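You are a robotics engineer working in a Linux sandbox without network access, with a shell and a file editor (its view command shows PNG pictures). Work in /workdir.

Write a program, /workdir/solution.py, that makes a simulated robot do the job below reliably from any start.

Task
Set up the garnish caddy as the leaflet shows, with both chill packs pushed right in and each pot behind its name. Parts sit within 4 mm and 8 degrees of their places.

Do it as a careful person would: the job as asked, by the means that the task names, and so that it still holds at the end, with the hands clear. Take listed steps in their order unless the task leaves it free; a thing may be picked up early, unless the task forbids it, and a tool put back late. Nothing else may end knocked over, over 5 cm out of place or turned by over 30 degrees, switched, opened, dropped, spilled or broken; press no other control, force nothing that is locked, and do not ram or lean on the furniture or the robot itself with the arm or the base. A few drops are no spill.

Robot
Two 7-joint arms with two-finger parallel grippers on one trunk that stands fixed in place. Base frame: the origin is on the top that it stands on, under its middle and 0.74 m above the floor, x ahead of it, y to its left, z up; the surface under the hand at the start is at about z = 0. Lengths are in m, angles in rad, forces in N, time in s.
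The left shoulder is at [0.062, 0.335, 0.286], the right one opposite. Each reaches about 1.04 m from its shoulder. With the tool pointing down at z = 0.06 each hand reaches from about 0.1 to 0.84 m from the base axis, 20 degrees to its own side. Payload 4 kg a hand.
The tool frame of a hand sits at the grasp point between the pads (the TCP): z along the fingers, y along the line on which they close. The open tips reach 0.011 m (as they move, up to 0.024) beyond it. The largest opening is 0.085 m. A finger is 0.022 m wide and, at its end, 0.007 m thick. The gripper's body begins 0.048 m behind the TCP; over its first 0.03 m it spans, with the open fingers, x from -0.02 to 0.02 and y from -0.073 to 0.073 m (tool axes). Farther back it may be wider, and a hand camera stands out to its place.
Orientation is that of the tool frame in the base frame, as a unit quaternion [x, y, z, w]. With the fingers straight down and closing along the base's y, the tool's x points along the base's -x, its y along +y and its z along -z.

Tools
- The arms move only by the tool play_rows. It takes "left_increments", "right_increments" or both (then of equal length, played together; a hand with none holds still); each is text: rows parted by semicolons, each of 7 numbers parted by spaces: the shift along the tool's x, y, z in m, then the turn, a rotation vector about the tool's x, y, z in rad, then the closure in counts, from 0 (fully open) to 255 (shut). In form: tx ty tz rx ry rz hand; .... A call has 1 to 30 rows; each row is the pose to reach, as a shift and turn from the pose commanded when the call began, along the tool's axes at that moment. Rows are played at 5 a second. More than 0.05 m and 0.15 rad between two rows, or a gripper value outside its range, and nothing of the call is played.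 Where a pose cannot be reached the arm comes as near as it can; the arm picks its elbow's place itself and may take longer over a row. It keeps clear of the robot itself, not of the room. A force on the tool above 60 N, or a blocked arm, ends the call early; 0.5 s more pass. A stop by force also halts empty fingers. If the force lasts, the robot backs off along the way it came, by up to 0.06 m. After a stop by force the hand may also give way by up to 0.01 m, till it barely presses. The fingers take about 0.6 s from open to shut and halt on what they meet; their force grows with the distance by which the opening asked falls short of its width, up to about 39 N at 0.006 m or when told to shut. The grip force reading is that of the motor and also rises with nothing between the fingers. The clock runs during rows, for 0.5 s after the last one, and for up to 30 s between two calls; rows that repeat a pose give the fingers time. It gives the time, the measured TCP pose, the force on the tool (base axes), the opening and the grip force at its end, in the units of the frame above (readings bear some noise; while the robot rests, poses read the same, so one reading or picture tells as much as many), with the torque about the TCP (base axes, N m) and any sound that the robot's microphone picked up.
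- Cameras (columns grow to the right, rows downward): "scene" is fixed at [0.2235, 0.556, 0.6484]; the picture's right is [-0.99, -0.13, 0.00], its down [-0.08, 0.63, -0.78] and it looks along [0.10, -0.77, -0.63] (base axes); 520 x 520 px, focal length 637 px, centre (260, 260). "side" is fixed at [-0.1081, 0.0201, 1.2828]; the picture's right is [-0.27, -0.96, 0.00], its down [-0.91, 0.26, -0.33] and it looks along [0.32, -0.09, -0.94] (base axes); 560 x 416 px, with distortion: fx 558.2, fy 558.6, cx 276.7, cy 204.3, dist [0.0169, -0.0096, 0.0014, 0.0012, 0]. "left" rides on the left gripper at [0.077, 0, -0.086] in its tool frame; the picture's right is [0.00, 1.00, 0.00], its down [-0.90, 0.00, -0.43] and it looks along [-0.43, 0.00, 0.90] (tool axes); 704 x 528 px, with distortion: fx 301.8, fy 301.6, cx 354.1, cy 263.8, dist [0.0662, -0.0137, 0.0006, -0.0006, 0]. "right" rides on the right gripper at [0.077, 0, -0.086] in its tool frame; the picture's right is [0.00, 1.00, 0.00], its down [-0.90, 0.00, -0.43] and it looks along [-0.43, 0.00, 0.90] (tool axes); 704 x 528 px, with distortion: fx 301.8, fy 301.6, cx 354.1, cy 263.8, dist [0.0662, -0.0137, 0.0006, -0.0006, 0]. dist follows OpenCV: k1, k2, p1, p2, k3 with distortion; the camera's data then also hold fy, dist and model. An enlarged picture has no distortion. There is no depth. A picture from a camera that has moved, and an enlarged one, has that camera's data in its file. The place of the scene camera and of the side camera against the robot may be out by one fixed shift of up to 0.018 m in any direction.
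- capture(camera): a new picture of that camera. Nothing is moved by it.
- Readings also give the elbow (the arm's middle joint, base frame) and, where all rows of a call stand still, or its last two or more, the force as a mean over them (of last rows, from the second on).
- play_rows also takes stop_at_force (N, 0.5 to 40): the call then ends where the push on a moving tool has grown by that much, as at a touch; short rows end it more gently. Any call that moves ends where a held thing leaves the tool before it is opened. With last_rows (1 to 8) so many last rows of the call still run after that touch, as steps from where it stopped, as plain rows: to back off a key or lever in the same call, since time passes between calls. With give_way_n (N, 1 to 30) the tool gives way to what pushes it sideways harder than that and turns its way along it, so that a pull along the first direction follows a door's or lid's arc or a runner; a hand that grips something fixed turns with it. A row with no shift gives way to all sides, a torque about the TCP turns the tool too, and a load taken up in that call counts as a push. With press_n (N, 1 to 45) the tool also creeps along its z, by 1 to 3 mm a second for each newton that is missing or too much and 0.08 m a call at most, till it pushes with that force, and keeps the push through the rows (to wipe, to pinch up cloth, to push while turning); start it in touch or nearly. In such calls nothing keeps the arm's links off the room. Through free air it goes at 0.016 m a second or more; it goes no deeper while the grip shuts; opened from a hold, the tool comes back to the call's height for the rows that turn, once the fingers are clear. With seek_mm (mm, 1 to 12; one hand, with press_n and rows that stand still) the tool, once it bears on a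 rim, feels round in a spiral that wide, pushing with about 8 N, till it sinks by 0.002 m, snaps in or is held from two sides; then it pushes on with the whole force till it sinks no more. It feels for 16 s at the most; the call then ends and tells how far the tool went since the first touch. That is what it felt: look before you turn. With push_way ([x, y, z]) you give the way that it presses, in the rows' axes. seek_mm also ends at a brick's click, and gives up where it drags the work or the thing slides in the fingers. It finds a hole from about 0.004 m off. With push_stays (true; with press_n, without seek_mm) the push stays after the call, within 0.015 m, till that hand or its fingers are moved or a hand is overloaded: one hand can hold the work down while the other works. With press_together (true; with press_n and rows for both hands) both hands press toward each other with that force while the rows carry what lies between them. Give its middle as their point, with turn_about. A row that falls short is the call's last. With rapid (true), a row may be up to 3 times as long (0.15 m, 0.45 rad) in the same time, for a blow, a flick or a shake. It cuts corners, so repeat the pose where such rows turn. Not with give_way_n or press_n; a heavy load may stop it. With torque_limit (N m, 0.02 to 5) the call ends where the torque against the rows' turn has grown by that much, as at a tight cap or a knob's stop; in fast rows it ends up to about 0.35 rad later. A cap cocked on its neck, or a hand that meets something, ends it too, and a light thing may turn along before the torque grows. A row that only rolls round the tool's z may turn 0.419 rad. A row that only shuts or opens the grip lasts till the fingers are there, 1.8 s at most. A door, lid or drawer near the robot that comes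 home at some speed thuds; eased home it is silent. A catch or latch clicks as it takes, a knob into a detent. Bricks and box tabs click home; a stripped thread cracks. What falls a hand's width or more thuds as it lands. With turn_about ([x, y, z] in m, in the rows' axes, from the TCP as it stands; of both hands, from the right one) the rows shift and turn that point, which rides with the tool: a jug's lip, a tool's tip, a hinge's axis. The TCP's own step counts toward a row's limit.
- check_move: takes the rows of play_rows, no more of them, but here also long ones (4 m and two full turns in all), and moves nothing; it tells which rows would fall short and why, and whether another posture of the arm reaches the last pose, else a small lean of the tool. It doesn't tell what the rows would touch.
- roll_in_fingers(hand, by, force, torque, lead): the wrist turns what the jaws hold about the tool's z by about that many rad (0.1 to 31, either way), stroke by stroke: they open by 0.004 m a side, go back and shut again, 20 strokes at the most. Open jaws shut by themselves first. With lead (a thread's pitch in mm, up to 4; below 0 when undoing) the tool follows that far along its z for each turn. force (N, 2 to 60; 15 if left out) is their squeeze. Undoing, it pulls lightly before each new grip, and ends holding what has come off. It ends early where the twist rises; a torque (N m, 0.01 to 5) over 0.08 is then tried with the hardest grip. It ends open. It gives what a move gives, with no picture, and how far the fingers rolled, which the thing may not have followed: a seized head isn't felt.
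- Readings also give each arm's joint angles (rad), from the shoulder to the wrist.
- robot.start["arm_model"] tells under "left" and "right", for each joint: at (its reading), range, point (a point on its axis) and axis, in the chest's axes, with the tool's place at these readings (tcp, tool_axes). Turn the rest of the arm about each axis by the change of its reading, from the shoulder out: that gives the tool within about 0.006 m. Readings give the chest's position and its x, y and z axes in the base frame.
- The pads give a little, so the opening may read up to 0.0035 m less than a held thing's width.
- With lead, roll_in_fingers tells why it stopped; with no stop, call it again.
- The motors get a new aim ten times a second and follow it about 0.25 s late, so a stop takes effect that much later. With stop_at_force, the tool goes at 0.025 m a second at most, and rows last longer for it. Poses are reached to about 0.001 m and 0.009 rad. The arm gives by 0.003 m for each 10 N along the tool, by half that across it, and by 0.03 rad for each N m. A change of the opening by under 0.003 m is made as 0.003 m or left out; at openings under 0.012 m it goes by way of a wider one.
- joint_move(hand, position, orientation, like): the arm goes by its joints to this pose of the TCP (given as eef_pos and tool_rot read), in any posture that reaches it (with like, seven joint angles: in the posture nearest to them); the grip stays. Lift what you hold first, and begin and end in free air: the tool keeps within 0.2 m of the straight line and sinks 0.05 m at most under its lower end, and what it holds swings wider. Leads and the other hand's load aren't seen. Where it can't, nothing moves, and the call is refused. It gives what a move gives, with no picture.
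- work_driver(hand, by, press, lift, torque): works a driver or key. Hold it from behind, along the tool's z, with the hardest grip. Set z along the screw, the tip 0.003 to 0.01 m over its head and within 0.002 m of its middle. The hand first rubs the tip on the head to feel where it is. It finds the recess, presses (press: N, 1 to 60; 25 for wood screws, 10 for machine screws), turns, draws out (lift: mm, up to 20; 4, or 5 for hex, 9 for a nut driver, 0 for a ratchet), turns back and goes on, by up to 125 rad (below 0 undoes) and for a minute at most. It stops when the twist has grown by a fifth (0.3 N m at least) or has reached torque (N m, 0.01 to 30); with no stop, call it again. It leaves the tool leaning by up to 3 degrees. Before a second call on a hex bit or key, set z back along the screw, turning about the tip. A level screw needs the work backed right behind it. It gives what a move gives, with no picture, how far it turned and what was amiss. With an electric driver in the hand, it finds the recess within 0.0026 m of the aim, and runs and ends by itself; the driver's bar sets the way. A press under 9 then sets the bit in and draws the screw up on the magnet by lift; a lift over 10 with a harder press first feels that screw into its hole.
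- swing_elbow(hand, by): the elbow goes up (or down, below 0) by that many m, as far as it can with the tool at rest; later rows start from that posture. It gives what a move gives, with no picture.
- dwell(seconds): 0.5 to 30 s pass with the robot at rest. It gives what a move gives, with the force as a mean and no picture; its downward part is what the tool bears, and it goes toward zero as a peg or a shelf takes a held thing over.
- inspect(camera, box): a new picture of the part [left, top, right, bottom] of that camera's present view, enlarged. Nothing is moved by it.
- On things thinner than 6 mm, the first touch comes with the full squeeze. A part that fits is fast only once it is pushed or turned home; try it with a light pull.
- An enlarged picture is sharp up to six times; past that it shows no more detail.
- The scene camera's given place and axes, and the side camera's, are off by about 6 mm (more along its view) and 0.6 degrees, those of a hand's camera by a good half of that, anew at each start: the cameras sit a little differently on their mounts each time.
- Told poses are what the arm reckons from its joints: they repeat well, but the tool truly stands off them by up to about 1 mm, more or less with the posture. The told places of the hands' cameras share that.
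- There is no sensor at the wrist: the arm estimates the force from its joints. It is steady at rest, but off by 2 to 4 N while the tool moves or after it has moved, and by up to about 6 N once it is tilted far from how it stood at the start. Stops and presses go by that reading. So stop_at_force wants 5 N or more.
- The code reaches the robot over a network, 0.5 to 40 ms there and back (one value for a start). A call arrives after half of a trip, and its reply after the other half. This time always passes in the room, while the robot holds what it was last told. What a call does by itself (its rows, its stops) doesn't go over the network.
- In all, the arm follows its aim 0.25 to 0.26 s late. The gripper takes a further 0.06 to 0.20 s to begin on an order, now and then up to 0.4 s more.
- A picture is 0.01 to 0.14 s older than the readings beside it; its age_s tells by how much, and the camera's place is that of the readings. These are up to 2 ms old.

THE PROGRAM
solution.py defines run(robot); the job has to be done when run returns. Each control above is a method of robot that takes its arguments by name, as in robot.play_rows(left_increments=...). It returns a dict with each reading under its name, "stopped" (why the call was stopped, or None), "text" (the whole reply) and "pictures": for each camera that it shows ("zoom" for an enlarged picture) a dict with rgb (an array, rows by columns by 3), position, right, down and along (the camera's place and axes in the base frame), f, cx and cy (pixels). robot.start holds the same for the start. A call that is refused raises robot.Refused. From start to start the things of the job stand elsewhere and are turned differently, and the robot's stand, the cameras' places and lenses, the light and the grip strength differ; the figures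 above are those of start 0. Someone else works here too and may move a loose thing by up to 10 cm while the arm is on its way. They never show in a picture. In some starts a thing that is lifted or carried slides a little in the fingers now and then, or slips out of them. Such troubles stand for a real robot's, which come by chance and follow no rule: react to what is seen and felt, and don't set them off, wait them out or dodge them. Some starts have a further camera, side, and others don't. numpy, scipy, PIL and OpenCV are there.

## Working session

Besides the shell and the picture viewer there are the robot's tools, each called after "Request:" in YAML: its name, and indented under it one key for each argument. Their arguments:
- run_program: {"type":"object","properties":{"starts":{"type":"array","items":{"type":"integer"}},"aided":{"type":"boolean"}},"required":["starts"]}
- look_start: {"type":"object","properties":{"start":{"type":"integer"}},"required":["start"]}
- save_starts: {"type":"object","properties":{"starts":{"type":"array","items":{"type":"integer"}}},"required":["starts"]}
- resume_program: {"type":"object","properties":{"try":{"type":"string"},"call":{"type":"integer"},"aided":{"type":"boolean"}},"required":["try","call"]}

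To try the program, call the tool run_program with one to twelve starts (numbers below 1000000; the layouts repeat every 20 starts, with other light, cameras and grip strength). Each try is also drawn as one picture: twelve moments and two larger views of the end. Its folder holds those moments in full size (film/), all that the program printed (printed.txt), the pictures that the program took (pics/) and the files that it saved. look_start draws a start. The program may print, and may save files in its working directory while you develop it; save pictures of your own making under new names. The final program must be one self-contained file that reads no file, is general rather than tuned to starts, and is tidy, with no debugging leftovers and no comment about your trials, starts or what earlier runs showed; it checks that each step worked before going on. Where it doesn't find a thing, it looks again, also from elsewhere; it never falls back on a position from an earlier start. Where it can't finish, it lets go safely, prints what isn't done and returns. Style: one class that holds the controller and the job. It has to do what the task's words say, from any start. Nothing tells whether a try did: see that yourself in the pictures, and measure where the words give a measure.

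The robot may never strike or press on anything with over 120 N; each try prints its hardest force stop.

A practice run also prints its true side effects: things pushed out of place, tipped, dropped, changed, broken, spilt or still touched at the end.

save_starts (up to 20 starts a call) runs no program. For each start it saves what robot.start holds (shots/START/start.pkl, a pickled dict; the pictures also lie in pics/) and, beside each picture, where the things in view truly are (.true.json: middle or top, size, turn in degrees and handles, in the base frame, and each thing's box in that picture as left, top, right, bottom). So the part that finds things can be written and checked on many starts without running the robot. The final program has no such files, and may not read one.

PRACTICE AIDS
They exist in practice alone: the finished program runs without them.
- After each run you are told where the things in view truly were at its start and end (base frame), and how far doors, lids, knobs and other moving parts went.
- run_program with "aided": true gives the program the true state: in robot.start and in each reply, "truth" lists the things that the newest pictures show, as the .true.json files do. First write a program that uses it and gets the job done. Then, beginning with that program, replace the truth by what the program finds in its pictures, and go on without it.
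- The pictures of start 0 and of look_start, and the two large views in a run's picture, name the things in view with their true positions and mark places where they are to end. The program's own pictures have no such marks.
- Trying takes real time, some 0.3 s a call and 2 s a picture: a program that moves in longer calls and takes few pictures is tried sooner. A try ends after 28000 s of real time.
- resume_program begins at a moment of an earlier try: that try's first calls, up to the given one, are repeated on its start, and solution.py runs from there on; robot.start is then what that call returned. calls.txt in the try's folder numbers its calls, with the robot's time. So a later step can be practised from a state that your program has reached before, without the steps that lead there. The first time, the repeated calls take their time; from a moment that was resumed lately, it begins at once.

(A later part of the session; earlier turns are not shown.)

```bash
cd /workdir && sed -n 360,580p src/a_head.py
```

```text
LINER_TOP = 55.5


def caddy_shape():
    edges = outline(rounded(113.7, 33.5), 6, 50, DARK, 6, [0])
    ends = [-109.7] + [slot + side * 2.1 for slot in SLOTS for side in (-1, 1)] + [109.7]
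    for side in (-1, 1):
        strips = [rounded((b - a) / 2, 1.73, 0, (a + b) / 2, side * 27.32)
                  for a, b in zip(ends[::2], ends[1::2])]
        for strip in strips + [rounded(1.9, 24.5, 0, side * 107.75)]:
            edges += face(strip, LINER_TOP, METAL, 5, least=2)
    edges += face(circle(19, RING), 24, METAL) + face(circle(16.4, RING), 24, METAL, hole=True)
    boxes = ([box(113.7, 33.5, 0, 28), box(18, 18, 0, 23, RING)]
             + walls(113.7, 33.5, 4.1, 28, 50) + walls(109.7, 29.05, 3.5, 28, LINER_TOP))
    return shape(edges, boxes, ((-40, 40), (0.12, 0.7), (15, 95)), (0, 0, 35, 90))


def pack_shape():
    mix = np.array([-1.0, 0.0, 1.0]) / 110
    edges = outline(rounded(49.5, 31, 6, y=12), 0, 16, mix, 3, (1.2, 1.2))
    edges = [sample for sample in edges if abs(sample[0][0]) > 13 or sample[0][1] > 0]
    edges += [sample for sample in outline(rounded(12, 12, y=-31), 0, 16, mix, 2, (1.2, 1.2))
              if sample[0][1] < -20]
    return shape(edges, [box(49.5, 31, 0, 16, y=12), box(12, 12, 0, 16, y=-31)],
                 ((195, 235), (0.35, 1), (70, 400)), (0, 9, 12, 40),
                 pinches=[pinch(24, 12, 8, y=-31, z=8, yaw=90), pinch(62, 43, 8, y=12, z=8)],
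                 **grip(24, 2, yaw=-90, y=-35))


def pot_shape(mix, *tint):
    return shape(outline(rounded(24, 24, 4.5), 0, 50, mix, 3, (0.8, 1.5)),
                 [box(24, 24, 0, 50)], tint, (0, 0, 25, 27),
                 pinches=[pinch(48, 19.5, 25, z=25, yaw=a) for a in (0, 90)], mouth=(17, 48),
                 **on_sides(24, [frame(yaw=a) for a in (0, 90, 180, 270)]), **grip(48, 32))


def cup_shape():
    mix = np.array([1.0, 0.0, -1.0]) / 65
    tube = outline(circle(14.75), 0, 46, mix, 3, (0, 0.6))
    edges = [sample for sample in tube if sample[0][2] < 46] + face(circle(14.9), 46, mix)
    edges += face(circle(13.6), 46, np.array([0.4, 0.6, 0.0]) / 70, hole=True)
    cup = shape(edges, [box(14.7, 14.7, 0, 68)], ((2, 28), (0.5, 1), (35, 260)), (0, 0, 23, 18),
                skin=np.array([[x, y, z] for x, y in circle(14.7) for z in range(0, 69, 4)]),
                pinches=[pinch(29.3, 2, 23, z=23, yaw=a) for a in range(0, 180, 15)], mouth=(8, 46),
                **on_sides(14.7, [frame(yaw=a) for a in range(0, 360, 15)]), **grip(29.3, 22))
    cup.fallen = with_edges(cup, tube)
    return cup


def divider_shape():
    """Between the fingers its top mirrors the dark hand, and little but its corners shows."""
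    corners, mix = [], np.ones(3) / 55
    for side in (-1, 1):
        out, y = np.array([0, side, 0]), side * 28.85
        corners += edge([-0.6, y, 44], [0.6, y, 44], out, UP, -METAL, 0.2, (1, 0, 0))
        corners += edge([-0.9, y, 44], [0.9, y, 44], UP, out, mix, 0.3, (0, 0.4, 1))
        corners += edge([-0.6, y, 0], [0.6, y, 0], out, -UP, mix, 0.25, (1, 0.7, 1))
        for x in (-1.3, 1.3):
            corners += edge([x, y, 20], [x, y, 44], out, [np.sign(x), 0, 0], mix, 8, (1, 0, 1))
    divider = shape(face(rounded(1.3, 29), 44, METAL, 2, least=3), [box(1.3, 29, 0, 44)],
                    ((-40, 320), (0, 0.3), (110, 400)), (0, 0, 22, 24),
                    pinches=[pinch(2.6, 29, 22, z=22, yaw=90), pinch(58, 1.3, 22, z=22),
                             pinch(44, 1.3, 29, z=22, roll=90)],
                    stands=[frame(), frame(z=44, roll=180)],
                    **on_sides(1.3, [frame(), frame(yaw=180)]), **grip(2.6, 24, yaw=90))
    divider.in_hand = with_edges(divider, corners)
    plate = []
    for start, end, out in sides_of(rounded(29, 22, y=22), 0):
        start, end, out = (vector[[2, 0, 1]] for vector in (start, end, out))
        for side in np.array([[-1.0, 0, 0], [1.0, 0, 0]]):
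            ends = start + 1.3 * side, end + 1.3 * side
            plate += edge(*ends, out, side, mix / 2, 4, (0, 0.3, 1))
            plate += edge(*ends, out, side, mix / 2, 4, (1, 0, 1))
    divider.fallen = with_edges(divider, plate)
    return divider


def hood_shape():
    edges = face(rounded(113.5, 33), 38, np.array([-0.2, 0.8, 0.2]) / 25, 4)
    edges += outline(circle(10.6), 38, 58, np.array([0.7, 0.3, -1.0]) / 90, 5, [0])
    boxes = walls(113.5, 33, 3, 0, 38) + [box(113.5, 33, 35, 38), box(10.5, 10.5, 38, 59)]
    return shape(edges, boxes, ((25, 58), (0.5, 1), (50, 400)), (0, 0, 55, 11), opaque=False,
                 pinches=[pinch(22, 4, 9, z=50, yaw=a) for a in (0, 90)],
                 turns=[frame(), frame(yaw=180)], **grip(22, 42, yaw=90, play=4))


def block_shape():
    ridges = [box(40, half, 5, 20, y=side * y) for side in (-1, 1)
              for half, y in ((15.4, 17.5), (6.45, 43.55))]
    return shape(outline(rounded(40, 50), 0, 20, np.array([1.0, 0.0, -1.0]) / 70),
                 [box(40, 50, 0, 5)] + ridges, ((18, 45), (0.25, 0.62), (80, 260)), (0, 0, 15, 45),
                 turns=[frame(), frame(yaw=180)])


def board_shape():
    return shape(face(rounded(290, 160), 0, np.array([-1.0, 0.0, 1.0]) / 70, 10),
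                 [box(290, 160, -99, 0)], ((-40, 320), (0, 0.2), (50, 140)), (0, 0, 0, 200))


SHAPES = {
    'caddy': caddy_shape(), 'chill pack': pack_shape(), 'divider': divider_shape(),
    'cherry pot': pot_shape(np.array([1.0, -1.0, 0.0]) / 90, (-20, 6), (0.42, 1), (45, 300)),
    'olive pot': pot_shape(np.array([-0.6, 1.0, -0.4]) / 50, (60, 150), (0.35, 1), (35, 260)),
    'lemon pot': pot_shape(np.array([0.3, 0.7, -1.0]) / 130, (38, 62), (0.45, 1), (100, 400)),
    'onion pot': pot_shape(np.array([0.2, 0.3, 0.5]) / 70, (-40, 320), (0, 0.25), (130, 400)),
    'pick cup': cup_shape(), 'hood': hood_shape(), 'block': block_shape(), 'board': board_shape()}


# ---------------------------------------------------------------- pictures
# A view holds a picture, balanced so that the board reads (100, 100, 100), with its camera.

ON_TOP = np.array([20, 20, 0.4, 0.03, 0.03, 20])
IN_SLOT = np.array([0.6, 10, 0.4, 0.03, 0.03, 0.6])
FREE = np.array([20, 20, 10, 1, 1, 10])
LOOSE = np.full(6, 20.0)
FIXED = np.full(6, 0.01)
OPEN = 0.11


def project(view, points):
    """Pixel places of points; far outside the picture where the camera can't see them."""
    local = apply(inv(view.camera), points)
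    depth = np.maximum(local[..., 2], 1e-3)
    x, y = local[..., 0] / depth, local[..., 1] / depth
    square = x * x + y * y
    k1, k2, p1, p2 = view.dist[:4]
    gain = 1 + k1 * square + k2 * square ** 2
    pixels = np.stack([x * gain + 2 * p1 * x * y + p2 * (square + 2 * x * x),
                       y * gain + 2 * p2 * x * y + p1 * (square + 2 * y * y)], -1)
    return np.where(square[..., None] < 2.6, pixels * view.focus + view.centre, -1e3)


def colours(view, points):
    """Colours seen at points, NaN outside the picture."""
    pixels = project(view, points).astype(np.float32)
    if not pixels.size:
        return np.zeros(pixels.shape[:-1] + (3,), np.float32)
    rows = pixels.reshape(-1, pixels.shape[-2], 2)
    found = cv2.remap(view.rgb, rows, None, cv2.INTER_LINEAR, borderValue=(np.nan,) * 3)
    return found.reshape(pixels.shape[:-1] + (3,))


def tinted(rgb, tint):
    hsv = cv2.cvtColor(np.nan_to_num(rgb).reshape(1, -1, 3), cv2.COLOR_RGB2HSV).reshape(rgb.shape)
    hsv[..., 0] = (hsv[..., 0] + 40) % 360 - 40
    low, high = np.array(tint).T
    return ((hsv >= low) & (hsv <= high)).all(-1)


def in_sight(view, points, blockers):
    """Which points are in the picture and behind none of the blockers (pose, boxes)."""
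    pixels = project(view, points)
    seen = ((pixels > 2) & (pixels < np.array(view.rgb.shape[1::-1]) - 3)).all(-1)
    for pose, boxes in [(view.tool, finger_boxes(view.opening))] + blockers:
        seen[seen] = ~shaded(points[seen], view.camera[:3, 3], pose, boxes)
    return seen


def edges_seen(view, shape, pose, blockers):
    """Places, outward directions and colour mixes of the edge samples that should show, and
    their share of those that face the camera."""
    points = apply(pose, shape.edges[:, 0])
    along, first, second = (shape.edges[:, k] @ pose[:3, :3].T for k in (1, 2, 3))
    always, bevel, mirror = shape.edges[:, 5].T[..., None]
    ray = unit(view.camera[:3, 3] - points)
    facing = np.where(always[:, 0], dot(first, ray) > 0.15,
                      (dot(first, ray) > 0) != (dot(second, ray) > 0))
    facing &= norm(np.cross(along, ray), axis=1) > 0.25
    outward = unit(np.cross(along, ray))
    outward *= np.sign(dot(outward, second + first * (1 - always)))[:, None]
    points += bevel * (outward - first - second)
    seen = facing.copy()
    own = [(pose, shape.boxes)] if shape is SHAPES['caddy'] else []
    seen[facing] = in_sight(view, points[facing], blockers + own)
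    mixes = np.c_[shape.edges[:, 4], mirror]
    return points[seen], outward[seen], mixes[seen], seen.sum() / max(facing.sum(), 1)


def contrast(change, mixes):
    """How strongly changes of colour, from outside to inside, speak for edges."""
    weighted = np.nan_to_num(change) * mixes[..., :3]
    return np.where(mixes[..., 3], np.abs(weighted).sum(-1), weighted.sum(-1))


def match(view, points, outward, mixes, reach):
    """For each edge sample: how far out the edge is seen, its strength, and a pixel's size."""
    pixel = norm(points - view.camera[:3, 3], axis=1) / view.focus[0]
    step = np.maximum(reach / 10, 0.55 * pixel)
    places = np.arange(-15, 16)
    line = points[:, None] + (step[:, None] * places)[..., None] * outward[:, None]
    taps = np.arange(-4, 5)
    kernel = -taps * np.exp(-0.5 * (taps / 1.4) ** 2)
    windows = np.lib.stride_tricks.sliding_window_view(colours(view, line), len(taps), axis=1)
    drop = contrast(windows @ kernel / kernel[:4].sum(), mixes[:, None])
    before, here, after = drop[:, :-2], drop[:, 1:-1], drop[:, 2:]
    offsets = step[:, None] * places[5:-5]
    nearness = np.exp(-(offsets / np.maximum(reach, 2 * pixel)[:, None]) ** 2)
    merit = np.sqrt(np.clip(here, 0, 1.5)) * nearness * ((here >= before) & (here > after))
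    best = np.arange(len(points)), merit.argmax(1)
    bend = np.minimum(before[best] - 2 * here[best] + after[best], -1e-6)
    between = np.clip(0.5 * (before[best] - after[best]) / bend, -1, 1)
    return offsets[best] + between * step, here[best] * (merit[best] > 0), pixel


def fit(views, shape, pose, blockers, spread, reach=6.0, axes=np.eye(3), prior=None):
    """Fit a pose to the edges in views. spread is how far it may be expected to shift along and
    turn about the axes. Gives the pose, the share of the edges in sight that were found
    (support), and the share that was in sight."""
    prior = pose if prior is None else prior
    stiffness = np.diag(1 / np.square(spread))
    reaches = [max(reach * 0.7 ** k, 0.9) for k in range(int(np.log(reach / 0.9) / 0.357) + 4)]
    for reach in reaches:
        slopes, offsets, weights, found, shares = [], [], [], [], []
        middle = apply(pose, shape.middle)
        for view in views:
            points, outward, mixes, share = edges_seen(view, shape, pose, blockers)
            offset, strength, pixel = match(view, points, outward, mixes, reach)
            slopes.append(np.c_[outward @ axes,
                                np.radians(np.cross(points - middle, outward)) @ axes])
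            offsets.append(offset)
            weights.append(np.clip((strength - 0.08) / 0.25, 0, 1) / (0.25 + pixel ** 2))
```

```bash
cd /workdir && sed -n 1,460p src/b_job.py
```

```text
# ---------------------------------------------------------------- the job

POTS = ('cherry pot', 'olive pot', 'lemon pot', 'onion pot')
SWATCHES = unit(np.array([[170, 45, 45], [60, 130, 60], [210, 180, 40], [190, 185, 180]], float))
PARKS = {'left': frame(400, 360, 330, 90) @ DOWN, 'right': frame(500, -360, 350, -90) @ DOWN}
LEAFLET = frame(0, 172, -BOARD_TOP, roll=-36), np.array([box(215, 4, 0, 330)], float)
POST = frame(), np.array([box(50, 45, 0, 700, x=20)], float)
BLOCK_SLOTS = [frame(0, y, 5, 90) for y in (-35, 0, 35)]
LANE = np.array([box(53, 37, 0, 70, y=-70), box(32, 16, 0, 70, y=-118)], float)
BAY_FLOOR, PACK_HOME, PACK_AT_MOUTH, PACK_STAGED = 6.0, -14.0, -76.5, -83.5
TRAVEL_HEIGHT, SWING_HEIGHT, CLEARANCE = 165.0, 205.0, 18.0
TOUCH = 7.0
NUDGES = [(0, 0), (0, 0.6), (0, -0.6), (0, 1.2), (0, -1.2), (0.8, 0), (-0.8, 0), (1.6, 0), (-1.6, 0)]


class CaddyJob:
    """Finds the things with the hand cameras and works with one hand at a time.

    Whatever goes wrong in a step raises RuntimeError; the step is then begun again from a new
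    look at the board."""

    def __init__(self, robot):
        self.robot, self.now = robot, robot.start
        self.arms = {hand: arm_from(robot.start, hand) for hand in HANDS}
        self.parked = {hand: links(arm, posture(arm, PARKS[hand])) for hand, arm in self.arms.items()}
        self.closure = dict.fromkeys(HANDS, 0)
        self.cameras = {}
        for self.hand in HANDS[::-1]:
            shot = robot.start['pictures'][self.hand]
            told = pose_from(shot['position'], np.c_[shot['right'], shot['down'], shot['along']])
            self.cameras[self.hand] = Record(place=inv(self.tool()) @ told, calibrated=False,
                                             size=np.array(shot['rgb'].shape[1::-1]), white=None,
                                             **lens_of(shot))
        self.held, self.pinches_tried = None, []
        kinds = ['caddy', 'block', *POTS, *['chill pack'] * 2, 'pick cup', 'hood', *['divider'] * 3]
        self.things = [Record(kind=kind, shape=SHAPES[kind], pose=None, level=BOARD_TOP, lost=True,
                              askew=False, holder=None) for kind in kinds]
        self.caddy, self.block = self.things[:2]
        self.board = frame(340, -80, BOARD_TOP, -90)
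        self.seats = (
            [self.seat('chill pack', frame(x, PACK_HOME, BAY_FLOOR), 0) for x in BAYS[::-1]]
            + [self.seat('divider', frame(x, 0, 28), 28) for x in SLOTS[::-1]]
            + [self.seat(kind, None, 44) for kind in POTS]
            + [self.seat('pick cup', frame(RING, 0, 6), 18), self.seat('hood', frame(z=50.3), 22)])

    @staticmethod
    def seat(kind, place, depth):
        """A place in the caddy's frame, with the depth of the close fit that leads to it."""
        return Record(kind=kind, place=place, depth=depth, thing=None, tries=0)

    # ------------------------------------------------------------ moving

    def tool(self):
        turn = Rotation.from_quat(self.now[self.hand + '_tool_rot'])
        return pose_from(self.now[self.hand + '_eef_pos'], turn.as_matrix())

    def opening(self):
        return self.now[self.hand + '_width'] * 1000

    def play(self, poses, **options):
        """Play tool poses as one call; tells whether a touch ended it."""
        back, rows = inv(self.tool()), []
        for pose in poses:
            shift, turn = difference(back @ pose, np.eye(4))
            numbers = ' '.join(f'{value:.5f}' for value in np.r_[shift / 1000, np.radians(turn)])
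            rows.append(f'{numbers} {self.closure[self.hand]}')
        self.now = self.robot.play_rows(**{self.hand + '_increments': '; '.join(rows)}, **options)
        stopped = self.now['stopped'] or ''
        if self.held:
            thing = self.held.thing
            thing.pose = self.tool() @ self.held.grip
            if 'left the tool' in stopped or self.opening() < 0.55 * self.held.width:
                self.held, thing.lost, thing.askew = None, True, True
                raise RuntimeError(f'the {thing.kind} slipped out of the fingers')
        if stopped and 'as much as was asked' not in stopped:
            raise RuntimeError(stopped)
        if not stopped and norm(difference(poses[-1], self.tool())[0]) > 8:
            raise RuntimeError('the arm fell short')
        return bool(stopped)

    def path(self, start, end, pace):
        """Poses at most pace apart; the wrist turns the way in which it has room."""
        arm, spin = self.arms[self.hand], spin_of(end, start)
        if abs(spin) > 15 and (joints := posture(arm, end)) is not None:
            roll = self.now[self.hand + '_joint angles'][6]
            wanted = (arm.side * np.degrees(joints[6] - roll)
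                      + wrap(heading(arm, end) - heading(arm, start)))
            spin += 360 * round((wanted - spin) / 360)
        shift, lean = difference(end, turned(start, spin * UP))
        count = max(1, int(np.ceil(max(norm(shift) / pace, (abs(spin) + norm(lean)) / 7))))
        return [shifted(turned(turned(start, part * spin * UP), part * lean), part * shift)
                for part in np.arange(1, count + 1) / count]

    def glide(self, end, pace=40.0, rest=0, **options):
        poses = self.path(self.tool(), end, pace)
        for chunk in np.array_split(np.array(poses + [end] * rest), (len(poses) - 1) // 24 + 1):
            if self.play(chunk, **options):
                return True
        return False

    def feel(self, end, pace=2.0):
        """Go toward a pose; tells whether something was touched on the way."""
        return self.glide(end, pace, stop_at_force=TOUCH)

    def settle(self, end):
        """Take up what is left between the tool and a pose close by."""
        for _ in range(3):
            shift, turn = difference(end, self.tool())
            if norm(shift) < 0.25 and norm(turn) < 0.2:
                break
            self.glide(end, 5, rest=1)

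    def rise(self, height=TRAVEL_HEIGHT):
        tool = self.tool()
        if (lift := height - tool[2, 3]) > 3:
            gentle = self.path(tool, shifted(tool, UP * min(lift, 24)), 8)
            self.play(gentle + self.path(gentle[-1], shifted(tool, UP * lift), 30) + [
                shifted(tool, UP * lift)] * 2)

    def travel(self, end, joints=None):
        """Move the empty hand over everything; by the joints, to a posture like the given one,
        where rows would let the elbow wander or have done so."""
        high = self.high(end)
        if joints is None:
            joints = posture(self.arms[self.hand], high)
        if joints is not None:
            change = np.abs(joints - self.now[self.hand + '_joint angles'])
            if change[0] + 1.5 * change[2] > 0.55 or change[4] > 0.5 or change[6] > 1.2:
                self.rise(SWING_HEIGHT)
                with contextlib.suppress(self.robot.Refused):
                    self.now = self.robot.joint_move(
                        hand=self.hand, position=(high[:3, 3] / 1000).tolist(), like=joints.tolist(),
                        orientation=Rotation.from_matrix(high[:3, :3]).as_quat().tolist())
        self.rise(TRAVEL_HEIGHT - 10)
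        shift, turn = difference(end, self.tool())
        if norm(shift) > 1.5 or norm(turn) > 1:
            self.glide(end, rest=2)

    @staticmethod
    def high(tool):
        return shifted(tool, UP * max(0, SWING_HEIGHT - tool[2, 3]))

    def set_opening(self, opening):
        self.closure[self.hand] = int(np.clip((85.3 - opening) / 0.335, 0, 255))

    def work_fingers(self, opening):
        self.set_opening(opening)
        self.play([self.tool()] * 3)

    def take_hand(self, hand):
        """Park the hand at work and go on with this one."""
        if hand != self.hand:
            self.travel(PARKS[self.hand])
            self.hand = hand
        if not self.cameras[hand].calibrated:
            self.calibrate()

    # ------------------------------------------------------------ looking

    def blockers(self, but=None):
        return [(thing.pose, thing.shape.boxes) for thing in self.things
                if thing is not but and not thing.lost and thing.shape.opaque]

    def picture(self, around=None):
        """A view from the hand at work, enlarged around some points if they are given."""
        eye, tool = self.cameras[self.hand], self.tool()
        eye.camera = tool @ eye.place
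        if around is None:
            shot = self.robot.capture(camera=self.hand)['pictures'][self.hand]
        else:
            pixels = np.clip(project(eye, around), 0, eye.size)
            low, high = pixels.min(0), pixels.max(0)
            half = np.clip((high - low) / 2 + 14, eye.size / 14, eye.size / 2)
            middle = np.clip((low + high) / 2, half, eye.size - half)
            window = [int(value) for value in np.r_[middle - half, middle + half]]
            shot = self.robot.inspect(camera=self.hand, box=window)['pictures']['zoom']
        view = Record(rgb=cv2.GaussianBlur(shot['rgb'].astype(np.float32), (0, 0), 0.6),
                      camera=eye.camera, tool=tool, opening=self.opening(), **lens_of(shot))
        if around is None or eye.white is None:
            eye.white = self.board_colour(view, eye.white)
        view.rgb *= 100 / eye.white
        return view

    def board_colour(self, view, before):
        spots = apply(self.board, grid(np.arange(-275, 276, 10), np.arange(-145, 146, 10), [0]))
        things = [(thing.pose, thing.shape.boxes) for thing in self.things if not thing.lost]
        greys = colours(view, spots[in_sight(view, spots, things)])
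        if len(greys) > 40:
            greys = greys[tinted(greys, ((-40, 320), (0, 0.35), (40, 200)))]
        if len(greys) > 40:
            return np.median(greys, axis=0)
        return np.median(view.rgb, axis=(0, 1)) if before is None else before

    def relocate(self, thing, pose):
        """Note a thing's new pose; what it holds goes with it."""
        for other in self.things:
            if other.holder is thing:
                other.pose = pose @ inv(thing.pose) @ other.pose
        if thing is self.block and thing.pose is None:
            for divider, slot in zip(self.things[-3:], BLOCK_SLOTS):
                divider.pose, divider.level = pose @ slot, BOARD_TOP + slot[2, 3]
                divider.holder, divider.lost = thing, False
        thing.pose, thing.lost = pose, False

    def refit(self, thing, views, reach=5.0, shape=None):
        """Fit a thing that rests about where it was."""
        prior = shifted(thing.pose, UP * (thing.level - thing.pose[2, 3]))
        spread = IN_SLOT if thing.holder is self.block else np.minimum(ON_TOP, reach / 2)
        return fit(views, shape or thing.shape, thing.pose, self.blockers(thing), spread, reach,
                   prior[:3, :3], prior)

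    def is_taken(self, thing, pose):
        """Whether another thing is known to be where this one seems to be."""
        middle = apply(pose, [thing.shape.middle])
        return any(gap_to(middle, other.pose, other.shape.boxes)[0] < 1 for other in self.things
                   if other is not thing and not other.lost)

    def candidates(self, thing, view):
        blockers = self.blockers(thing)
        if thing.kind != 'divider':
            return search(view, thing.shape, (self.board, (300, 170)), blockers)
        results = []
        for slot in [] if self.block.lost else BLOCK_SLOTS:
            pose = self.block.pose @ slot
            shifts = grid([-1, 0, 1], np.arange(-14, 15, 2), [0]) @ pose[:3, :3].T
            for _, pose in scan(view, thing.shape, [pose], shifts, blockers, 1.4):
                found = fit([view], thing.shape, pose, blockers, IN_SLOT, 3, pose[:3, :3])
                found.merit, found.holder = found.support * min(1, found.share / 0.6), self.block
                found.level = BOARD_TOP + slot[2, 3]
                results.append(found)
        return sorted(results, key=lambda found: -found.merit)

    def update(self, thing, view):
        """Follow a thing in a view, or find it anew; tells whether it was seen."""
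        expected, needed = False, 0.6
        if not thing.lost:
            found = self.refit(thing, [view])
            expected = found.share > 0.55
            if expected and found.support > 0.85:
                self.relocate(thing, found.pose)
                return True
            needed = max(0.65, found.support + 0.18) if expected else 0.8
        for other in self.candidates(thing, view):
            if other.merit >= needed and not self.is_taken(thing, other.pose):
                self.relocate(thing, other.pose)
                thing.level, thing.holder = other.level, other.holder
                return True
        if expected and found.support > 0.55:
            self.relocate(thing, found.pose)
            return True
        if expected and tint_share(view, thing.shape, thing.pose, self.blockers(thing)) < 0.3:
            thing.lost = True
        return False

    def look(self, wanted=None):
        """Take a picture and note where the loose, upright things are. A divider shows well only
        from over it; like what sits in the caddy, it is left alone unless it is wanted."""
        view = self.picture()
        view.seen = [thing for thing in self.things if not thing.askew
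                     and (thing is wanted or thing.lost
                          or not (thing.holder or thing.kind == 'divider'))
                     and self.update(thing, view)]
        return view

    def can_look(self, hand, tool):
        joints = self.reach(hand, tool)
        return joints is not None and joints[1] > 0.05 and self.room(tool, None, 85) > 5

    def viewpoint(self, origin, x, y, z, yaws):
        """Move to look from over a place, with the first of the yaws that the arm can take."""
        for yaw in yaws:
            if self.can_look(self.hand, tool := origin @ frame(x, y, z, yaw) @ DOWN):
                self.travel(tool)
                return True
        return False

    def views_round(self, place):
        """Views of a place from over it and from all sides, by the hand that gets more of them."""
        stands = {hand: [] for hand in HANDS}
        for hand, (way, away, height) in itertools.product(
                HANDS, [(0, 40, 205), (270, 130, 170), (0, 130, 170), (90, 130, 170),
                        (180, 130, 170)]):
            eye = frame(*place[:2], height, way) @ frame(away)
            tools = (eye @ frame(yaw=180 + yaw) @ frame(77) @ DOWN for yaw in (0, 40, -40, 75, -75))
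            stands[hand] += itertools.islice((t for t in tools if self.can_look(hand, t)), 1)
        self.take_hand(max(HANDS, key=lambda hand: len(stands[hand]) + 1.5 * (hand == self.hand)))
        views = []
        for tool in stands[self.hand]:
            self.set_opening(85.3)
            self.travel(tool)
            views.append(self.look())
        return views

    def hunt(self, thing):
        """Find a thing that may lie any way up: near its last place, or else anywhere."""
        shape, likely = thing.shape, []
        thing.lost = thing.askew = True
        places = list(apply(self.board, grid([-200, 0, 200], [-90, 70], [0])))
        if thing.pose is not None:
            likely, last = [thing.pose], apply(thing.pose, shape.middle)
            places = [last] + sorted(places, key=lambda place: norm(place - last))
        if thing.kind == 'divider' and not self.block.lost:
            likely += [self.block.pose @ slot for slot in BLOCK_SLOTS]
        for place in places:
            for _ in range(2):
                views = self.views_round(place)
                pose = None if len(views) < 3 else fallen_pose(
                    views, shape, place, self.solids(thing) + [self.floor()],
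                    self.blockers(thing), likely)
                if pose is None:
                    break
                place, before, likely = apply(pose, shape.middle), place, [pose] + likely
                if norm((place - before)[:2]) < 70:
                    return self.note_rest(thing, pose)
        raise RuntimeError(f'the {thing.kind} is not to be seen')

    def note_rest(self, thing, pose):
        """Note the pose in which a thing was found, and whether it stands as things are taken."""
        shape, holder = thing.shape, None
        thing.askew = tilt_of(pose) > 1.5 + np.degrees(3 / shape.radius)
        upright = frame(*apply(pose, shape.middle), yaw_of(pose)) @ frame(*-shape.middle)
        for slot in BLOCK_SLOTS if thing.kind == 'divider' and not self.block.lost else []:
            across, along, height = (inv(self.block.pose @ slot) @ upright)[:3, 3]
            if abs(across) < 3 and abs(along) < 15 and abs(height) < 4 and tilt_of(pose) < 11:
                upright, holder = self.block.pose @ slot @ frame(y=along), self.block
                thing.askew = False
        if not thing.askew:
            pose = upright
        lowest = apply(pose, shape.skin)[:, 2].min()
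        for level in (0, BOARD_TOP, BOARD_TOP + 20):
            if abs(lowest - level) < 2.8 and not (holder or thing.askew and level > BOARD_TOP):
                pose = shifted(pose, UP * (level - lowest))
        thing.pose, thing.level, thing.holder, thing.lost = pose, pose[2, 3], holder, False

    def survey(self):
        """Look over the board, from more and more places while something is missing."""
        for x, y, z, yaws in [(0, -30, 290, [90]), (-130, 0, 200, [90, -90]),
                              (130, 0, 200, [90, -90]), (0, 20, 290, [-90]),
                              (-160, -40, 200, [180, -90]), (160, -40, 200, [0, -90])]:
            self.set_opening(85.3)
            if self.viewpoint(self.board, x, y, z, yaws):
                self.look()
                if not any(thing.lost for thing in self.things):
                    return

    def find_board(self):
        """Find the caddy, and the board under it, before the camera's place is known well."""
        shape = self.caddy.shape
        for x, y, yaw in [(0, -30, 90), (0, 20, -90), (-120, -30, 90), (120, -30, 90)]:
            if not self.viewpoint(self.board, x, y, 290, [yaw]):
                continue
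            view = self.picture()
            rough = search(view, shape, (self.board, (260, 170)), [])[:4]
            fits = [fit([view], shape, found.pose @ frame(yaw=turn), [], FREE, 5)
                    for found in rough for turn in (0, 180)]
            best = max(fits, key=lambda found: found.support * found.share, default=None)
            if best and best.support > 0.65:
                self.relocate(self.caddy, best.pose)
                poses = [frame(*best.pose[:3, 3], turn) for turn in range(-120, -59, 3)]
                shifts = grid(*[np.arange(-120, 121, 6)] * 2, [0])
                board = scan(view, SHAPES['board'], poses, shifts, [], 6)[0][1]
                board = fit([view], SHAPES['board'], board, [], ON_TOP, 10).pose
                self.board = frame(*board[:2, 3], BOARD_TOP, yaw_of(board))
                return
        raise RuntimeError('the caddy is not to be seen')

    def calibrate(self):
        """Find how this hand's camera really sits, from views of the caddy all round."""
        self.set_opening(85.3)
        if self.caddy.lost:
            self.find_board()
        shape, sightings = self.caddy.shape, []
        stands = [(0, -20, 270, 90), (-50, 0, 150, 90), (0, 0, 180, 180), (50, 0, 150, 270),
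                  (0, 0, 180, 0)]
        pose, shifts = self.caddy.pose, grid(*[np.arange(-20, 21, 2)] * 2, [0])
        for x, y, z, yaw in stands:
            if not self.viewpoint(self.caddy.pose, x, y, z, [yaw]):
                continue
            view = self.picture(apply(pose, shape.edges[:, 0]))
            blockers = self.blockers(self.caddy)
            for _, rough in scan(view, shape, [pose], shifts, blockers, 2):
                found = fit([view], shape, rough, blockers, FREE, 5)
                if found.support > 0.65:
                    pose = found.pose
                    sightings.append((view.camera, pose))
        if len(sightings) >= 4:
            mount, pose, misfits = solve_mount(sightings)
            if misfits.max() < 2:
                eye = self.cameras[self.hand]
                eye.place, eye.calibrated = eye.place @ mount, True
                self.relocate(self.caddy, pose)
                return
        self.caddy.lost = True
        raise RuntimeError('the views of the caddy do not agree')

    def read_names(self):
        """Give each pot the cell behind its name, told by the colour beside the name."""
        dots = [-2, 0, 2]
        spots = grid(np.array(CELLS) - 18.7, [-33.6], [38])[:, None] + grid(dots, [0], dots)
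        for y, z in [(-60, 150), (-85, 150), (-45, 180)]:
            if not self.viewpoint(self.caddy.pose, 0, y, z, [90]):
                continue
            self.look()
            points = apply(self.caddy.pose, spots)
            view = self.picture(points.reshape(-1, 3))
            seen = unit(np.median(colours(view, points), axis=1))
            orders = list(itertools.permutations(range(4)))
            errors = [norm(seen[list(order)] - SWATCHES, axis=1).max() for order in orders]
            if min(errors) < 0.2:
                for seat in self.seats:
                    if seat.kind in POTS:
                        cell = orders[np.argmin(errors)][POTS.index(seat.kind)]
                        seat.place = frame(CELLS[cell], 0, 28)
                return
        raise RuntimeError('the names cannot be read')

    # ------------------------------------------------------------ planning

    def obstacles(self, but):
        return [thing for thing in self.things if thing is not but and not thing.lost]

    def solids(self, but):
        return [(thing.pose, thing.shape.boxes) for thing in self.obstacles(but)]

    def floor(self):
        return self.board, SHAPES['board'].boxes

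    def reach(self, hand, tool):
        """Joint angles that bring a hand to a pose clear of the other, parked arm; or None."""
        arm, other = self.arms[hand], self.parked[HANDS[1 - HANDS.index(hand)]]
        joints = posture(arm, tool)
        return joints if joints is not None and cdist(links(arm, joints), other).min() > 165 else None

    def room(self, tool, thing, opening):
        """The least gap between a hand and everything but the thing that it handles. It may just
        touch the board or the table."""
        points = apply(tool, hand_skin(opening))
        gaps = [gap_to(points, self.board @ LEAFLET[0], LEAFLET[1]).min() - 10,
                gap_to(points, *POST).min(), points[:, 1].min() - WALL - 20,
                5 + 10 * least_gap(points, [self.floor()]).min()]
        for other in self.obstacles(thing):
            close = norm(points - apply(other.pose, other.shape.middle), axis=1)
            if (close := close < other.shape.radius + 15).any():
                gaps.append(gap_to(points[close], other.pose, other.shape.boxes).min())
        return min(gaps)

    @staticmethod
    def over(tool):
        return shifted(tool, UP * max(TRAVEL_HEIGHT - tool[2, 3], 80))

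    def holds(self, hand, thing, pose, spare):
        """The ways in which a hand can hold a thing at a pose, with their costs."""
        arm, shape, ways = self.arms[hand], thing.shape, []
        for turn in shape.turns:
            tool = pose @ turn @ shape.grip
            joints = self.reach(hand, tool)
            if joints is None or self.reach(hand, self.over(tool)) is None:
                continue
            if (room := self.room(tool, thing, shape.width + spare)) > 1:
                cost = (15 * max(0, 8 - room) + 100 * max(0, abs(joints[6]) - 2.4)
```

```bash
cd /workdir && sed -n 461,920p src/b_job.py
```

```text
                        + 150 * max(0, 0.45 - joints[1]) + max(0, arm.side * tool[1, 3] - 200))
                ways.append(Record(tool=tool, turn=turn, roll=joints[6], cost=cost))
        return ways

    def plan(self, thing, goal, liked=None):
        """The best hand and holds to take a thing from where it is to a goal, or None.
        liked is the side on which the camera should be at the goal."""
        plans = []
        for hand in HANDS:
            picks = self.holds(hand, thing, thing.pose, 12)
            places = self.holds(hand, thing, goal, 8) if picks else []
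            roll = self.now[hand + '_joint angles'][6]
            for pick, place in itertools.product(picks, places):
                cost = (pick.cost + place.cost + 70 * (hand != self.hand)
                        + 12 * abs(pick.roll - roll) + 14 * abs(place.roll - pick.roll)
                        - (0 if liked is None else 50 * place.tool[:3, 0] @ liked))
                plans.append(Record(hand=hand, pick=pick.tool, cost=cost,
                                    turn=place.turn @ inv(pick.turn)))
        return min(plans, key=lambda plan: plan.cost, default=None)

    def free_spots(self, thing, rest):
        """Poses on the bare board, out of the way, at which a thing rests so; with their costs."""
        solids = self.solids(thing) + [(self.board @ LEAFLET[0], LEAFLET[1])]
        solids += [(self.caddy.pose @ frame(seat.place[0, 3]), LANE)
                   for seat in self.seats[:2] if not seat.thing]
        cells = apply(self.board, grid(np.arange(-285, 286, 5), np.arange(-155, 156, 5), [5, 33, 55]))
        gaps = np.min([gap_to(cells, *solid) for solid in solids], axis=0).reshape(115, 63, 3).min(-1)
        gaps[[0, -1]] = gaps[:, [0, -1]] = 0
        places = grid(np.arange(-260, 261, 20), np.arange(-130, 131, 20), [0])
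        spots = []
        for yaw in range(0, 360, 30):
            points = places[:, None] + apply(frame(yaw=yaw) @ rest, thing.shape.skin[::5])
            index = np.clip(np.round(points[..., :2] / 5).astype(int) + [57, 31], 0, [114, 62])
            for place, gap in zip(places, gaps[index[..., 0], index[..., 1]].min(1)):
                if gap > 8:
                    pose = self.board @ shifted(frame(yaw=yaw) @ rest, place)
                    cost = 0.5 * norm(pose[:2, 3] - thing.pose[:2, 3]) + 8 * max(0, 50 - gap)
                    spots.append(Record(pose=pose, cost=cost))
        return spots

    @staticmethod
    def landing(hold, pose):
        """The tool's pose that puts a thing at a pose on the board, or as low as the hand gets."""
        tool = pose @ inv(hold.grip)
        lowest = apply(tool, hand_corners(hold.width))[:, 2].min()
        return shifted(tool, UP * max(0, BOARD_TOP - lowest))

    def landing_cost(self, hold, rest):
        """How awkward it is to set a thing down as it is held, to rest so; None if it can't be.
        A thing that is to lie may be let go a little over the board."""
        pose = shifted(rest, UP * BOARD_TOP)
        tool = self.landing(hold, pose)
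        lean, drop = tilt_of(tool @ DOWN), (tool @ hold.grip)[2, 3] - pose[2, 3]
        if lean < MOST_LEAN and abs(tool[2, 1]) < 0.3 and drop <= (9 if abs(rest[2, 2]) < 0.5 else 0.1):
            return 0.5 * lean + 200 * abs(tool[2, 1]) + 8 * drop
        return None

    def landings(self, hand, thing, hold, spots):
        """Those of the spots at which a hand can set a thing down as it is held, best first."""
        spots = sorted(spots, key=lambda spot: spot.cost)[:600]
        spots.sort(key=lambda spot: spot.cost + 0.6 * abs(spin_of(spot.pose @ inv(hold.grip), hold.tool)))
        for spot in spots[:200]:
            tool = self.landing(hold, spot.pose)
            if (self.room(tool, thing, hold.width + SPARE) > 4
                    and self.reach(hand, tool) is not None
                    and self.reach(hand, self.over(tool)) is not None):
                yield spot.pose

    def way_out(self, thing, pose, may_lie=True):
        """A hand, a pinch and a free spot by which a thing at a pose comes to stand where it is
        easily taken, or else to lie where it can be stood up next; or None."""
        holds = [hold for hold in pinching_tools(thing.shape, pose, self.floor())
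                 if all(norm(np.concatenate(difference(hold.tool, tried))) > 4
                        for tried in self.pinches_tried)]
        for rests in [thing.shape.stands, thing.shape.lies][:1 + may_lie]:
            spots, options, spent = {}, [], set()
            for hold, (index, rest) in itertools.product(holds, enumerate(rests)):
                if (cost := self.landing_cost(hold, rest)) is not None:
                    cost += hold.cost + 0.7 * tilt_of(hold.tool @ DOWN)
                    options += [(cost + 40 * (hand != self.hand), hand, hold, index) for hand in HANDS]
            for _, hand, hold, index in sorted(options, key=lambda option: option[0]):
                if (hand, hold.family, index) in spent:
                    continue
                ready = hold.tool @ frame(z=-50)
                if hold.room is None:
                    hold.room = min(self.room(tool, thing, hold.width + SPARE)
                                    for tool in (hold.tool, ready))
                if hold.room < 1:
                    continue
                spent.add((hand, hold.family, index))
                joints = self.reach(hand, hold.tool)
                if joints is None or self.reach(hand, self.high(ready)) is None:
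                    continue
                if index not in spots:
                    spots[index] = self.free_spots(thing, rests[index])
                for goal in itertools.islice(self.landings(hand, thing, hold, spots[index]), 3):
                    if self.leads_on(thing, goal):
                        return Record(**vars(hold), hand=hand, joints=joints, ready=ready, goal=goal)
        return None

    def leads_on(self, thing, pose):
        """Whether the work can go on with a thing at a pose."""
        pose = min((pose @ stand for stand in thing.shape.stands), key=tilt_of)
        if tilt_of(pose) < 1:
            return any(self.holds(hand, thing, pose, 12) for hand in HANDS)
        return self.way_out(thing, pose, may_lie=False) is not None

    def carrying_height(self, end):
        """The tool's height at which the hand and its load clear what is on the way to a pose."""
        thing, start = self.held.thing, self.tool()
        points = np.vstack([apply(self.held.grip, thing.shape.skin[::2]),
                            hand_skin(self.held.width)[::6]])
        poses = [start] + self.path(start, end, 15)
        swept = np.vstack([apply(shifted(pose, -UP * pose[2, 3]), points) for pose in poses])
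        height = BOARD_TOP + CLEARANCE - swept[:, 2].min()
        for other in self.obstacles(thing):
            top = apply(other.pose, other.shape.skin)[:, 2].max()
            level = swept * [1, 1, 0] + UP * (top - 2)
            local = np.abs(apply(inv(other.pose), level) - other.shape.middle) - other.shape.half
            if (close := norm(np.maximum(local, 0), axis=1) < 15).any():
                height = max(height, top + CLEARANCE - swept[close, 2].min())
        return height

    # ------------------------------------------------------------ handling

    def pick(self, thing, goal, liked=None):
        """Take a thing so that it can be brought to goal(), looking again on the way down."""
        shape, look, view = thing.shape, thing.shape.in_hand or thing.shape, None
        for _ in range(8):
            plan = self.plan(thing, goal(), liked)
            if plan is None:
                self.make_room(thing, goal())
                view = None
                continue
            shift, turn = difference(self.over(plan.pick), self.tool())
            if view and plan.hand == self.hand and norm(shift) < 6 and norm(turn) < 8:
                break
            self.take_hand(plan.hand)
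            self.rise(TRAVEL_HEIGHT - 10)
            self.set_opening(shape.width + 12)
            self.travel(self.over(plan.pick))
            view = self.look(thing)
            if not any(other is thing for other in view.seen):
                thing.lost = True
                raise RuntimeError(f'the {thing.kind} is not where it was')
        else:
            raise RuntimeError(f'the {thing.kind} does not stay in one place')
        before, top = thing.pose, apply(thing.pose, shape.skin)[:, 2].max()
        self.glide(shifted(plan.pick, UP * (max(top, 62) + 36 - plan.pick[2, 3])), 25)
        if self.feel(plan.pick, 5) and self.tool()[2, 3] > plan.pick[2, 3] + 2:
            raise RuntimeError(f'the fingers met something over the {thing.kind}')
        self.settle(plan.pick)
        found = self.refit(thing, [self.picture()], 3, look)
        if found.support < 0.45 or norm(found.pose[:2, 3] - thing.pose[:2, 3]) > 4:
            raise RuntimeError(f'the {thing.kind} is not between the fingers')
        self.shut_on(thing, shape.width)
        tool = self.tool()
        held_at = apply(found.pose, (inv(thing.pose) @ plan.pick)[:3, 3])
        thing.pose = shifted(found.pose, tool[:3, 1] * (tool[:3, 1] @ (tool[:3, 3] - held_at)))
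        if shape.play < 1:
            thing.pose = turned(thing.pose, UP * difference(tool, plan.pick)[1][2]
                                - UP * difference(thing.pose, before)[1][2])
        thing.pose[2, 3] = thing.level
        views, spread = self.close_views(thing), np.array([5, 0.5, 0.4, 0.03, 0.03, shape.play])
        thing.pose = fit(views, look, thing.pose, self.blockers(thing), spread, 2, tool[:3, :3]).pose
        thing.holder = None
        self.held = Record(thing=thing, grip=inv(tool) @ thing.pose, turn=plan.turn,
                           width=shape.width, look=look)

    def shut_on(self, thing, width):
        self.work_fingers(0)
        if abs(self.opening() - width) > min(3.0, 0.5 * width):
            thing.askew = thing.holder is not self.caddy
            raise RuntimeError(f'the fingers did not close on the {thing.kind}')

    def move_out(self, thing, way):
        """Take a thing by any pinch and set it down at a free spot."""
        look = thing.shape.fallen or thing.shape
        self.take_hand(way.hand)
        self.rise(TRAVEL_HEIGHT - 10)
        self.set_opening(way.width + SPARE)
        self.travel(self.high(way.ready), way.joints)
        self.glide(shifted(way.ready, UP * 40), 25)
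        self.feel(way.ready, 5)
        found = fit(self.close_views(thing), look, thing.pose, self.blockers(thing),
                    np.array([1, 2, 0.3, 0.3, 0.3, 0.3]), 4, way.tool[:3, :3])
        thing.askew = True
        if found.support < 0.45:
            raise RuntimeError(f'the {thing.kind} is not where it was')
        self.pinches_tried.append(way.tool)
        shift = way.tool[:3, :2] @ (inv(way.tool) @ found.pose - way.grip)[:2, 3] * [1, 1, 0]
        end = shifted(way.tool, shift)
        self.settle(shifted(way.ready, shift))
        if self.feel(end, 4) and norm(difference(end, self.tool())[0]) > 3:
            raise RuntimeError(f'the fingers met something by the {thing.kind}')
        self.shut_on(thing, way.width)
        thing.holder = None
        self.held = Record(thing=thing, grip=inv(self.tool()) @ shifted(thing.pose, shift),
                           turn=frame(), width=way.width, look=look)
        self.put_down(way.goal)

    def make_room(self, thing, goal=None):
        """Move out a thing that cannot be taken as it lies, or what keeps the hand from it."""
        points = apply(thing.pose, thing.shape.skin)
        gaps = {id(other): gap_to(points, other.pose, other.shape.boxes).min()
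                for other in self.obstacles(thing) if other.shape.pinches and not other.holder}
        others = sorted((other for other in self.things if id(other) in gaps),
                        key=lambda other: gaps[id(other)])
        culprits = []
        for other in [] if goal is None else others:
            other.lost = True
            culprits += [other] * bool(self.plan(thing, goal))
            other.lost = False
        for other in culprits + [thing] + [other for other in others if gaps[id(other)] < 50]:
            if way := self.way_out(other, other.pose):
                self.move_out(other, way)
                return self.hunt(other)
        raise RuntimeError(f'there is no room to take the {thing.kind}')

    def set_right(self):
        """Find what may have fallen, and stand it up."""
        for thing in self.things:
            if thing.askew:
                self.hunt(thing)
        for _ in range(5):
            if askew := [thing for thing in self.things if thing.askew]:
                self.make_room(askew[0])
        if any(thing.askew for thing in self.things):
            raise RuntimeError('something does not stay upright')

    def close_views(self, thing):
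        return [self.picture(), self.picture(apply(thing.pose, thing.shape.skin))]

    def check_grip(self):
        """See whether the held thing has shifted or swung between the pads; gives the views."""
        thing = self.held.thing
        views = self.close_views(thing)
        found = slid_pose(views, self.held.look, thing.pose, self.blockers(thing))
        if found.support < 0.5:
            raise RuntimeError(f'the {thing.kind} is not seen well in the fingers')
        thing.pose, self.held.grip = found.pose, inv(self.tool()) @ found.pose
        return views

    def check_caddy(self, views):
        found = self.refit(self.caddy, views, 2)
        if found.support > 0.7:
            self.relocate(self.caddy, found.pose)
        elif found.share > 0.22 and not self.update(self.caddy, views[0]):
            raise RuntimeError('the caddy is not where it was')

    def tool_for(self, pose):
        """The tool's pose that puts the held thing at a pose."""
        return pose @ self.held.turn @ inv(self.held.grip)

    def carry_over(self, end):
        """Lift the load clear and bring it over the tool pose end."""
        height = max(self.carrying_height(end), end[2, 3] + 10)
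        tool = self.tool()
        if height > tool[2, 3]:
            self.glide(shifted(tool, UP * (height - tool[2, 3])), 12)
        self.glide(shifted(end, UP * (height - end[2, 3])), 25, rest=2)

    def is_feasible(self, tool):
        return (self.reach(self.hand, tool) is not None
                and self.room(tool, self.held.thing, self.held.width + 6) > 0.5)

    def release(self, pose, holder=None):
        held, self.held = self.held, None
        held.thing.pose, held.thing.level, held.thing.holder = pose, pose[2, 3], holder
        self.work_fingers(held.width + SPARE)
        self.rise(self.over(self.tool())[2, 3])

    def put_down(self, pose):
        """Set the held thing on the board."""
        thing = self.held.thing
        pose = pose @ self.held.turn
        self.held.turn = frame()
        self.carry_over(self.landing(self.held, pose))
        with contextlib.suppress(RuntimeError):
            self.check_grip()
        end = self.landing(self.held, pose)
        if not self.is_feasible(end):
            raise RuntimeError(f'the {thing.kind} cannot be set down as it is held')
        self.glide(shifted(end, UP * max(10, self.tool()[2, 3] - end[2, 3])), 10)
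        if not self.feel(shifted(end, UP * 4), 5):
            self.feel(shifted(end, -UP), 1.5)
        thing.askew |= self.tool()[2, 3] > end[2, 3] + 6 or tilt_of(pose) > 1
        self.release(pose)

    def put_away(self):
        """Set the held thing down at a free spot, upright if that can be done."""
        held = self.held
        held.tool, held.turn = self.tool(), frame()
        for rest in held.thing.shape.stands + held.thing.shape.lies:
            if self.landing_cost(held, rest) is not None:
                spots = self.free_spots(held.thing, rest)
                for pose in self.landings(self.hand, held.thing, held, spots):
                    return self.put_down(pose)
        raise RuntimeError(f'there is no spot for the {held.thing.kind}')

    def let_go(self):
        """Lower the held thing till it touches whatever is under it."""
        thing, tool = self.held.thing, self.tool()
        self.held, thing.lost, thing.askew = None, True, True
        self.feel(shifted(tool, UP * (15 - tool[2, 3])), 3)

    # ------------------------------------------------------------ the steps

    def sits_in(self, thing, seat, views):
        """Whether the views show a thing in a seat; if so, notes that."""
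        goal = self.caddy.pose @ seat.place
        turn = min(thing.shape.turns, key=lambda t: norm(difference(goal @ t, thing.pose)[1]))
        goal = goal @ turn
        found = fit(views, thing.shape, goal, self.blockers(thing), np.array([3, 3, 2, 2, 2, 3]), 4)
        shift, turn = difference(found.pose, goal)
        if found.support > 0.5 and norm(shift) < 3.2 and norm(turn) < 5:
            thing.pose, thing.level, seat.thing = found.pose, goal[2, 3], thing
        return seat.thing is thing

    def confirm(self, thing, seat):
        """See that a thing sits right: from over it, or else from all round."""
        if not (self.sits_in(thing, seat, [self.look(), self.picture(apply(thing.pose, thing.shape.skin))])
                or self.sits_in(thing, seat, self.views_round(thing.pose[:3, 3]))):
            thing.askew = thing.kind != 'chill pack'
            raise RuntimeError(f'the {thing.kind} is not seen in its place')

    def lower_into(self, thing, seat):
        def goal():
            return self.caddy.pose @ seat.place

        liked = {'pick cup': -1, 'divider': 0, 'hood': 0}.get(thing.kind, 1)
        self.pick(thing, goal, liked * self.caddy.pose[:3, 0])
        self.carry_over(self.tool_for(goal()))
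        height = self.tool()[2, 3] - self.tool_for(goal())[2, 3]
        for _ in range(2):
            for _ in range(4):
                self.check_caddy(self.check_grip())
                end = self.tool_for(goal())
                if not self.is_feasible(end):
                    raise RuntimeError(f'the {thing.kind} cannot be put in as it is held')
                shift, turn = difference(shifted(end, UP * height), self.tool())
                if norm(shift[:2]) < 2.5 and norm(turn) < 1.5:
                    break
                self.carry_over(shifted(end, UP * (height - 10)))
            if self.feel_into(seat, end):
                self.release(goal() @ self.held.turn, self.caddy)
                return self.confirm(thing, seat)
            self.glide(shifted(self.tool(), UP * (end[2, 3] + height - self.tool()[2, 3])), 6, 2)
        raise RuntimeError(f'the {thing.kind} does not go in')

    def feel_into(self, seat, end):
        """Lower the load into its seat, trying a little to each side where it meets a rim."""
        height = seat.depth + 2
        if self.feel(shifted(end, UP * height), 4):
            return False
        for x, y in NUDGES:
            nudged = shifted(end, self.caddy.pose[:3, :2] @ (x, y))
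            self.settle(shifted(nudged, UP * height))
            self.feel(shifted(nudged, -UP * 1.5))
            height = self.tool()[2, 3] - end[2, 3]
            if height < (3 if seat.kind == 'hood' else 9):
                return True
            height += 2
            self.glide(shifted(self.tool(), UP * 2))
        return False

    def clear_lane(self, pack, seat):
        for thing in self.obstacles(pack):
            lane = self.caddy.pose @ frame(seat.place[0, 3])
            if (thing.shape.pinches and not thing.holder
                    and gap_to(apply(thing.pose, thing.shape.skin), lane, LANE).min() < 3):
                self.make_room(thing)

    def slide_in(self, pack, seat):
        def goal(y=PACK_HOME, z=BAY_FLOOR):
            return self.caddy.pose @ frame(seat.place[0, 3], y, z)

        def offset():
            return inv(goal(0, 0)) @ pack.pose

        self.clear_lane(pack, seat)
        if (abs(offset()[0, 3]) > 5 or abs(yaw_of(offset())) > 5
                or not PACK_STAGED - 8 < offset()[1, 3] < 0):
            self.pick(pack, lambda: goal(PACK_STAGED, 0))
            self.put_down(goal(PACK_STAGED, 0))
        self.pick(pack, goal)
        start = offset()[1, 3]
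        inside = start > PACK_AT_MOUTH + 2
        height = BAY_FLOOR + 0.7 if inside else offset()[2, 3] + BAY_FLOOR + 0.85
        self.glide(shifted(self.tool(), UP * (height - offset()[2, 3])), 3)
        for change in (0, 0.7, -0.6, 1.3):
            self.glide(self.tool_for(goal(start, height + change)), 3, rest=2)
            self.check_caddy(self.check_grip())
            self.settle(self.tool_for(goal(start, height + change)))
            for y in (PACK_AT_MOUTH + 12, PACK_HOME - 20, PACK_HOME + 0.5):
                if y > start and self.feel(self.tool_for(goal(y, height + change))):
                    break
            if offset()[1, 3] > PACK_HOME - 4:
                self.glide(self.tool_for(goal(PACK_HOME + 0.8, height + change)), 1.5, rest=1)
                self.release(goal(), self.caddy)
                return self.confirm(pack, seat)
            start = max(start, offset()[1, 3] - 6)
        raise RuntimeError('the chill pack does not go in')

    def fill(self, seat):
        if seat.place is None:
            self.read_names()
        loose = [thing for thing in self.things if thing.kind == seat.kind
                 and not any(other.thing is thing for other in self.seats)]
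        if all(thing.lost for thing in loose):
            self.hunt(loose[0])
            return
        goal = self.caddy.pose @ seat.place
        thing = min((thing for thing in loose if not thing.lost), key=lambda thing: (
            thing.holder is self.block, norm(thing.pose[:2, 3] - goal[:2, 3])))
        (self.slide_in if seat.kind == 'chill pack' else self.lower_into)(thing, seat)

    def free_hand(self):
        """Set down what is held and raise the hand."""
        for attempt in range(5):
            with contextlib.suppress(RuntimeError, self.robot.Refused):
                if self.held:
                    (self.put_away if attempt < 3 else self.let_go)()
                self.work_fingers(max(self.opening() + 8, 20))
                return self.rise()

    def park(self):
        with contextlib.suppress(RuntimeError, self.robot.Refused):
            self.travel(PARKS[self.hand])

    def run(self):
        for self.hand in HANDS[::-1]:
            self.park()
        unsure, trouble = True, None
        while seat := next((seat for seat in self.seats if not seat.thing), None):
            if seat.tries == 8:
                break
            seat.tries += 1
            try:
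                self.take_hand(self.hand)
                self.set_right()
                if unsure or any(thing.lost for thing in self.things):
                    self.survey()
                unsure = False
                self.fill(seat)
            except (RuntimeError, self.robot.Refused) as error:
                unsure, trouble = True, error
                self.free_hand()
        self.park()
        if undone := [seat.kind for seat in self.seats if not seat.thing]:
            print(f'Not done: {", ".join(undone)} ({trouble}).')
        else:
            print('The garnish caddy is set up.')


def run(robot):
    CaddyJob(robot).run()
```

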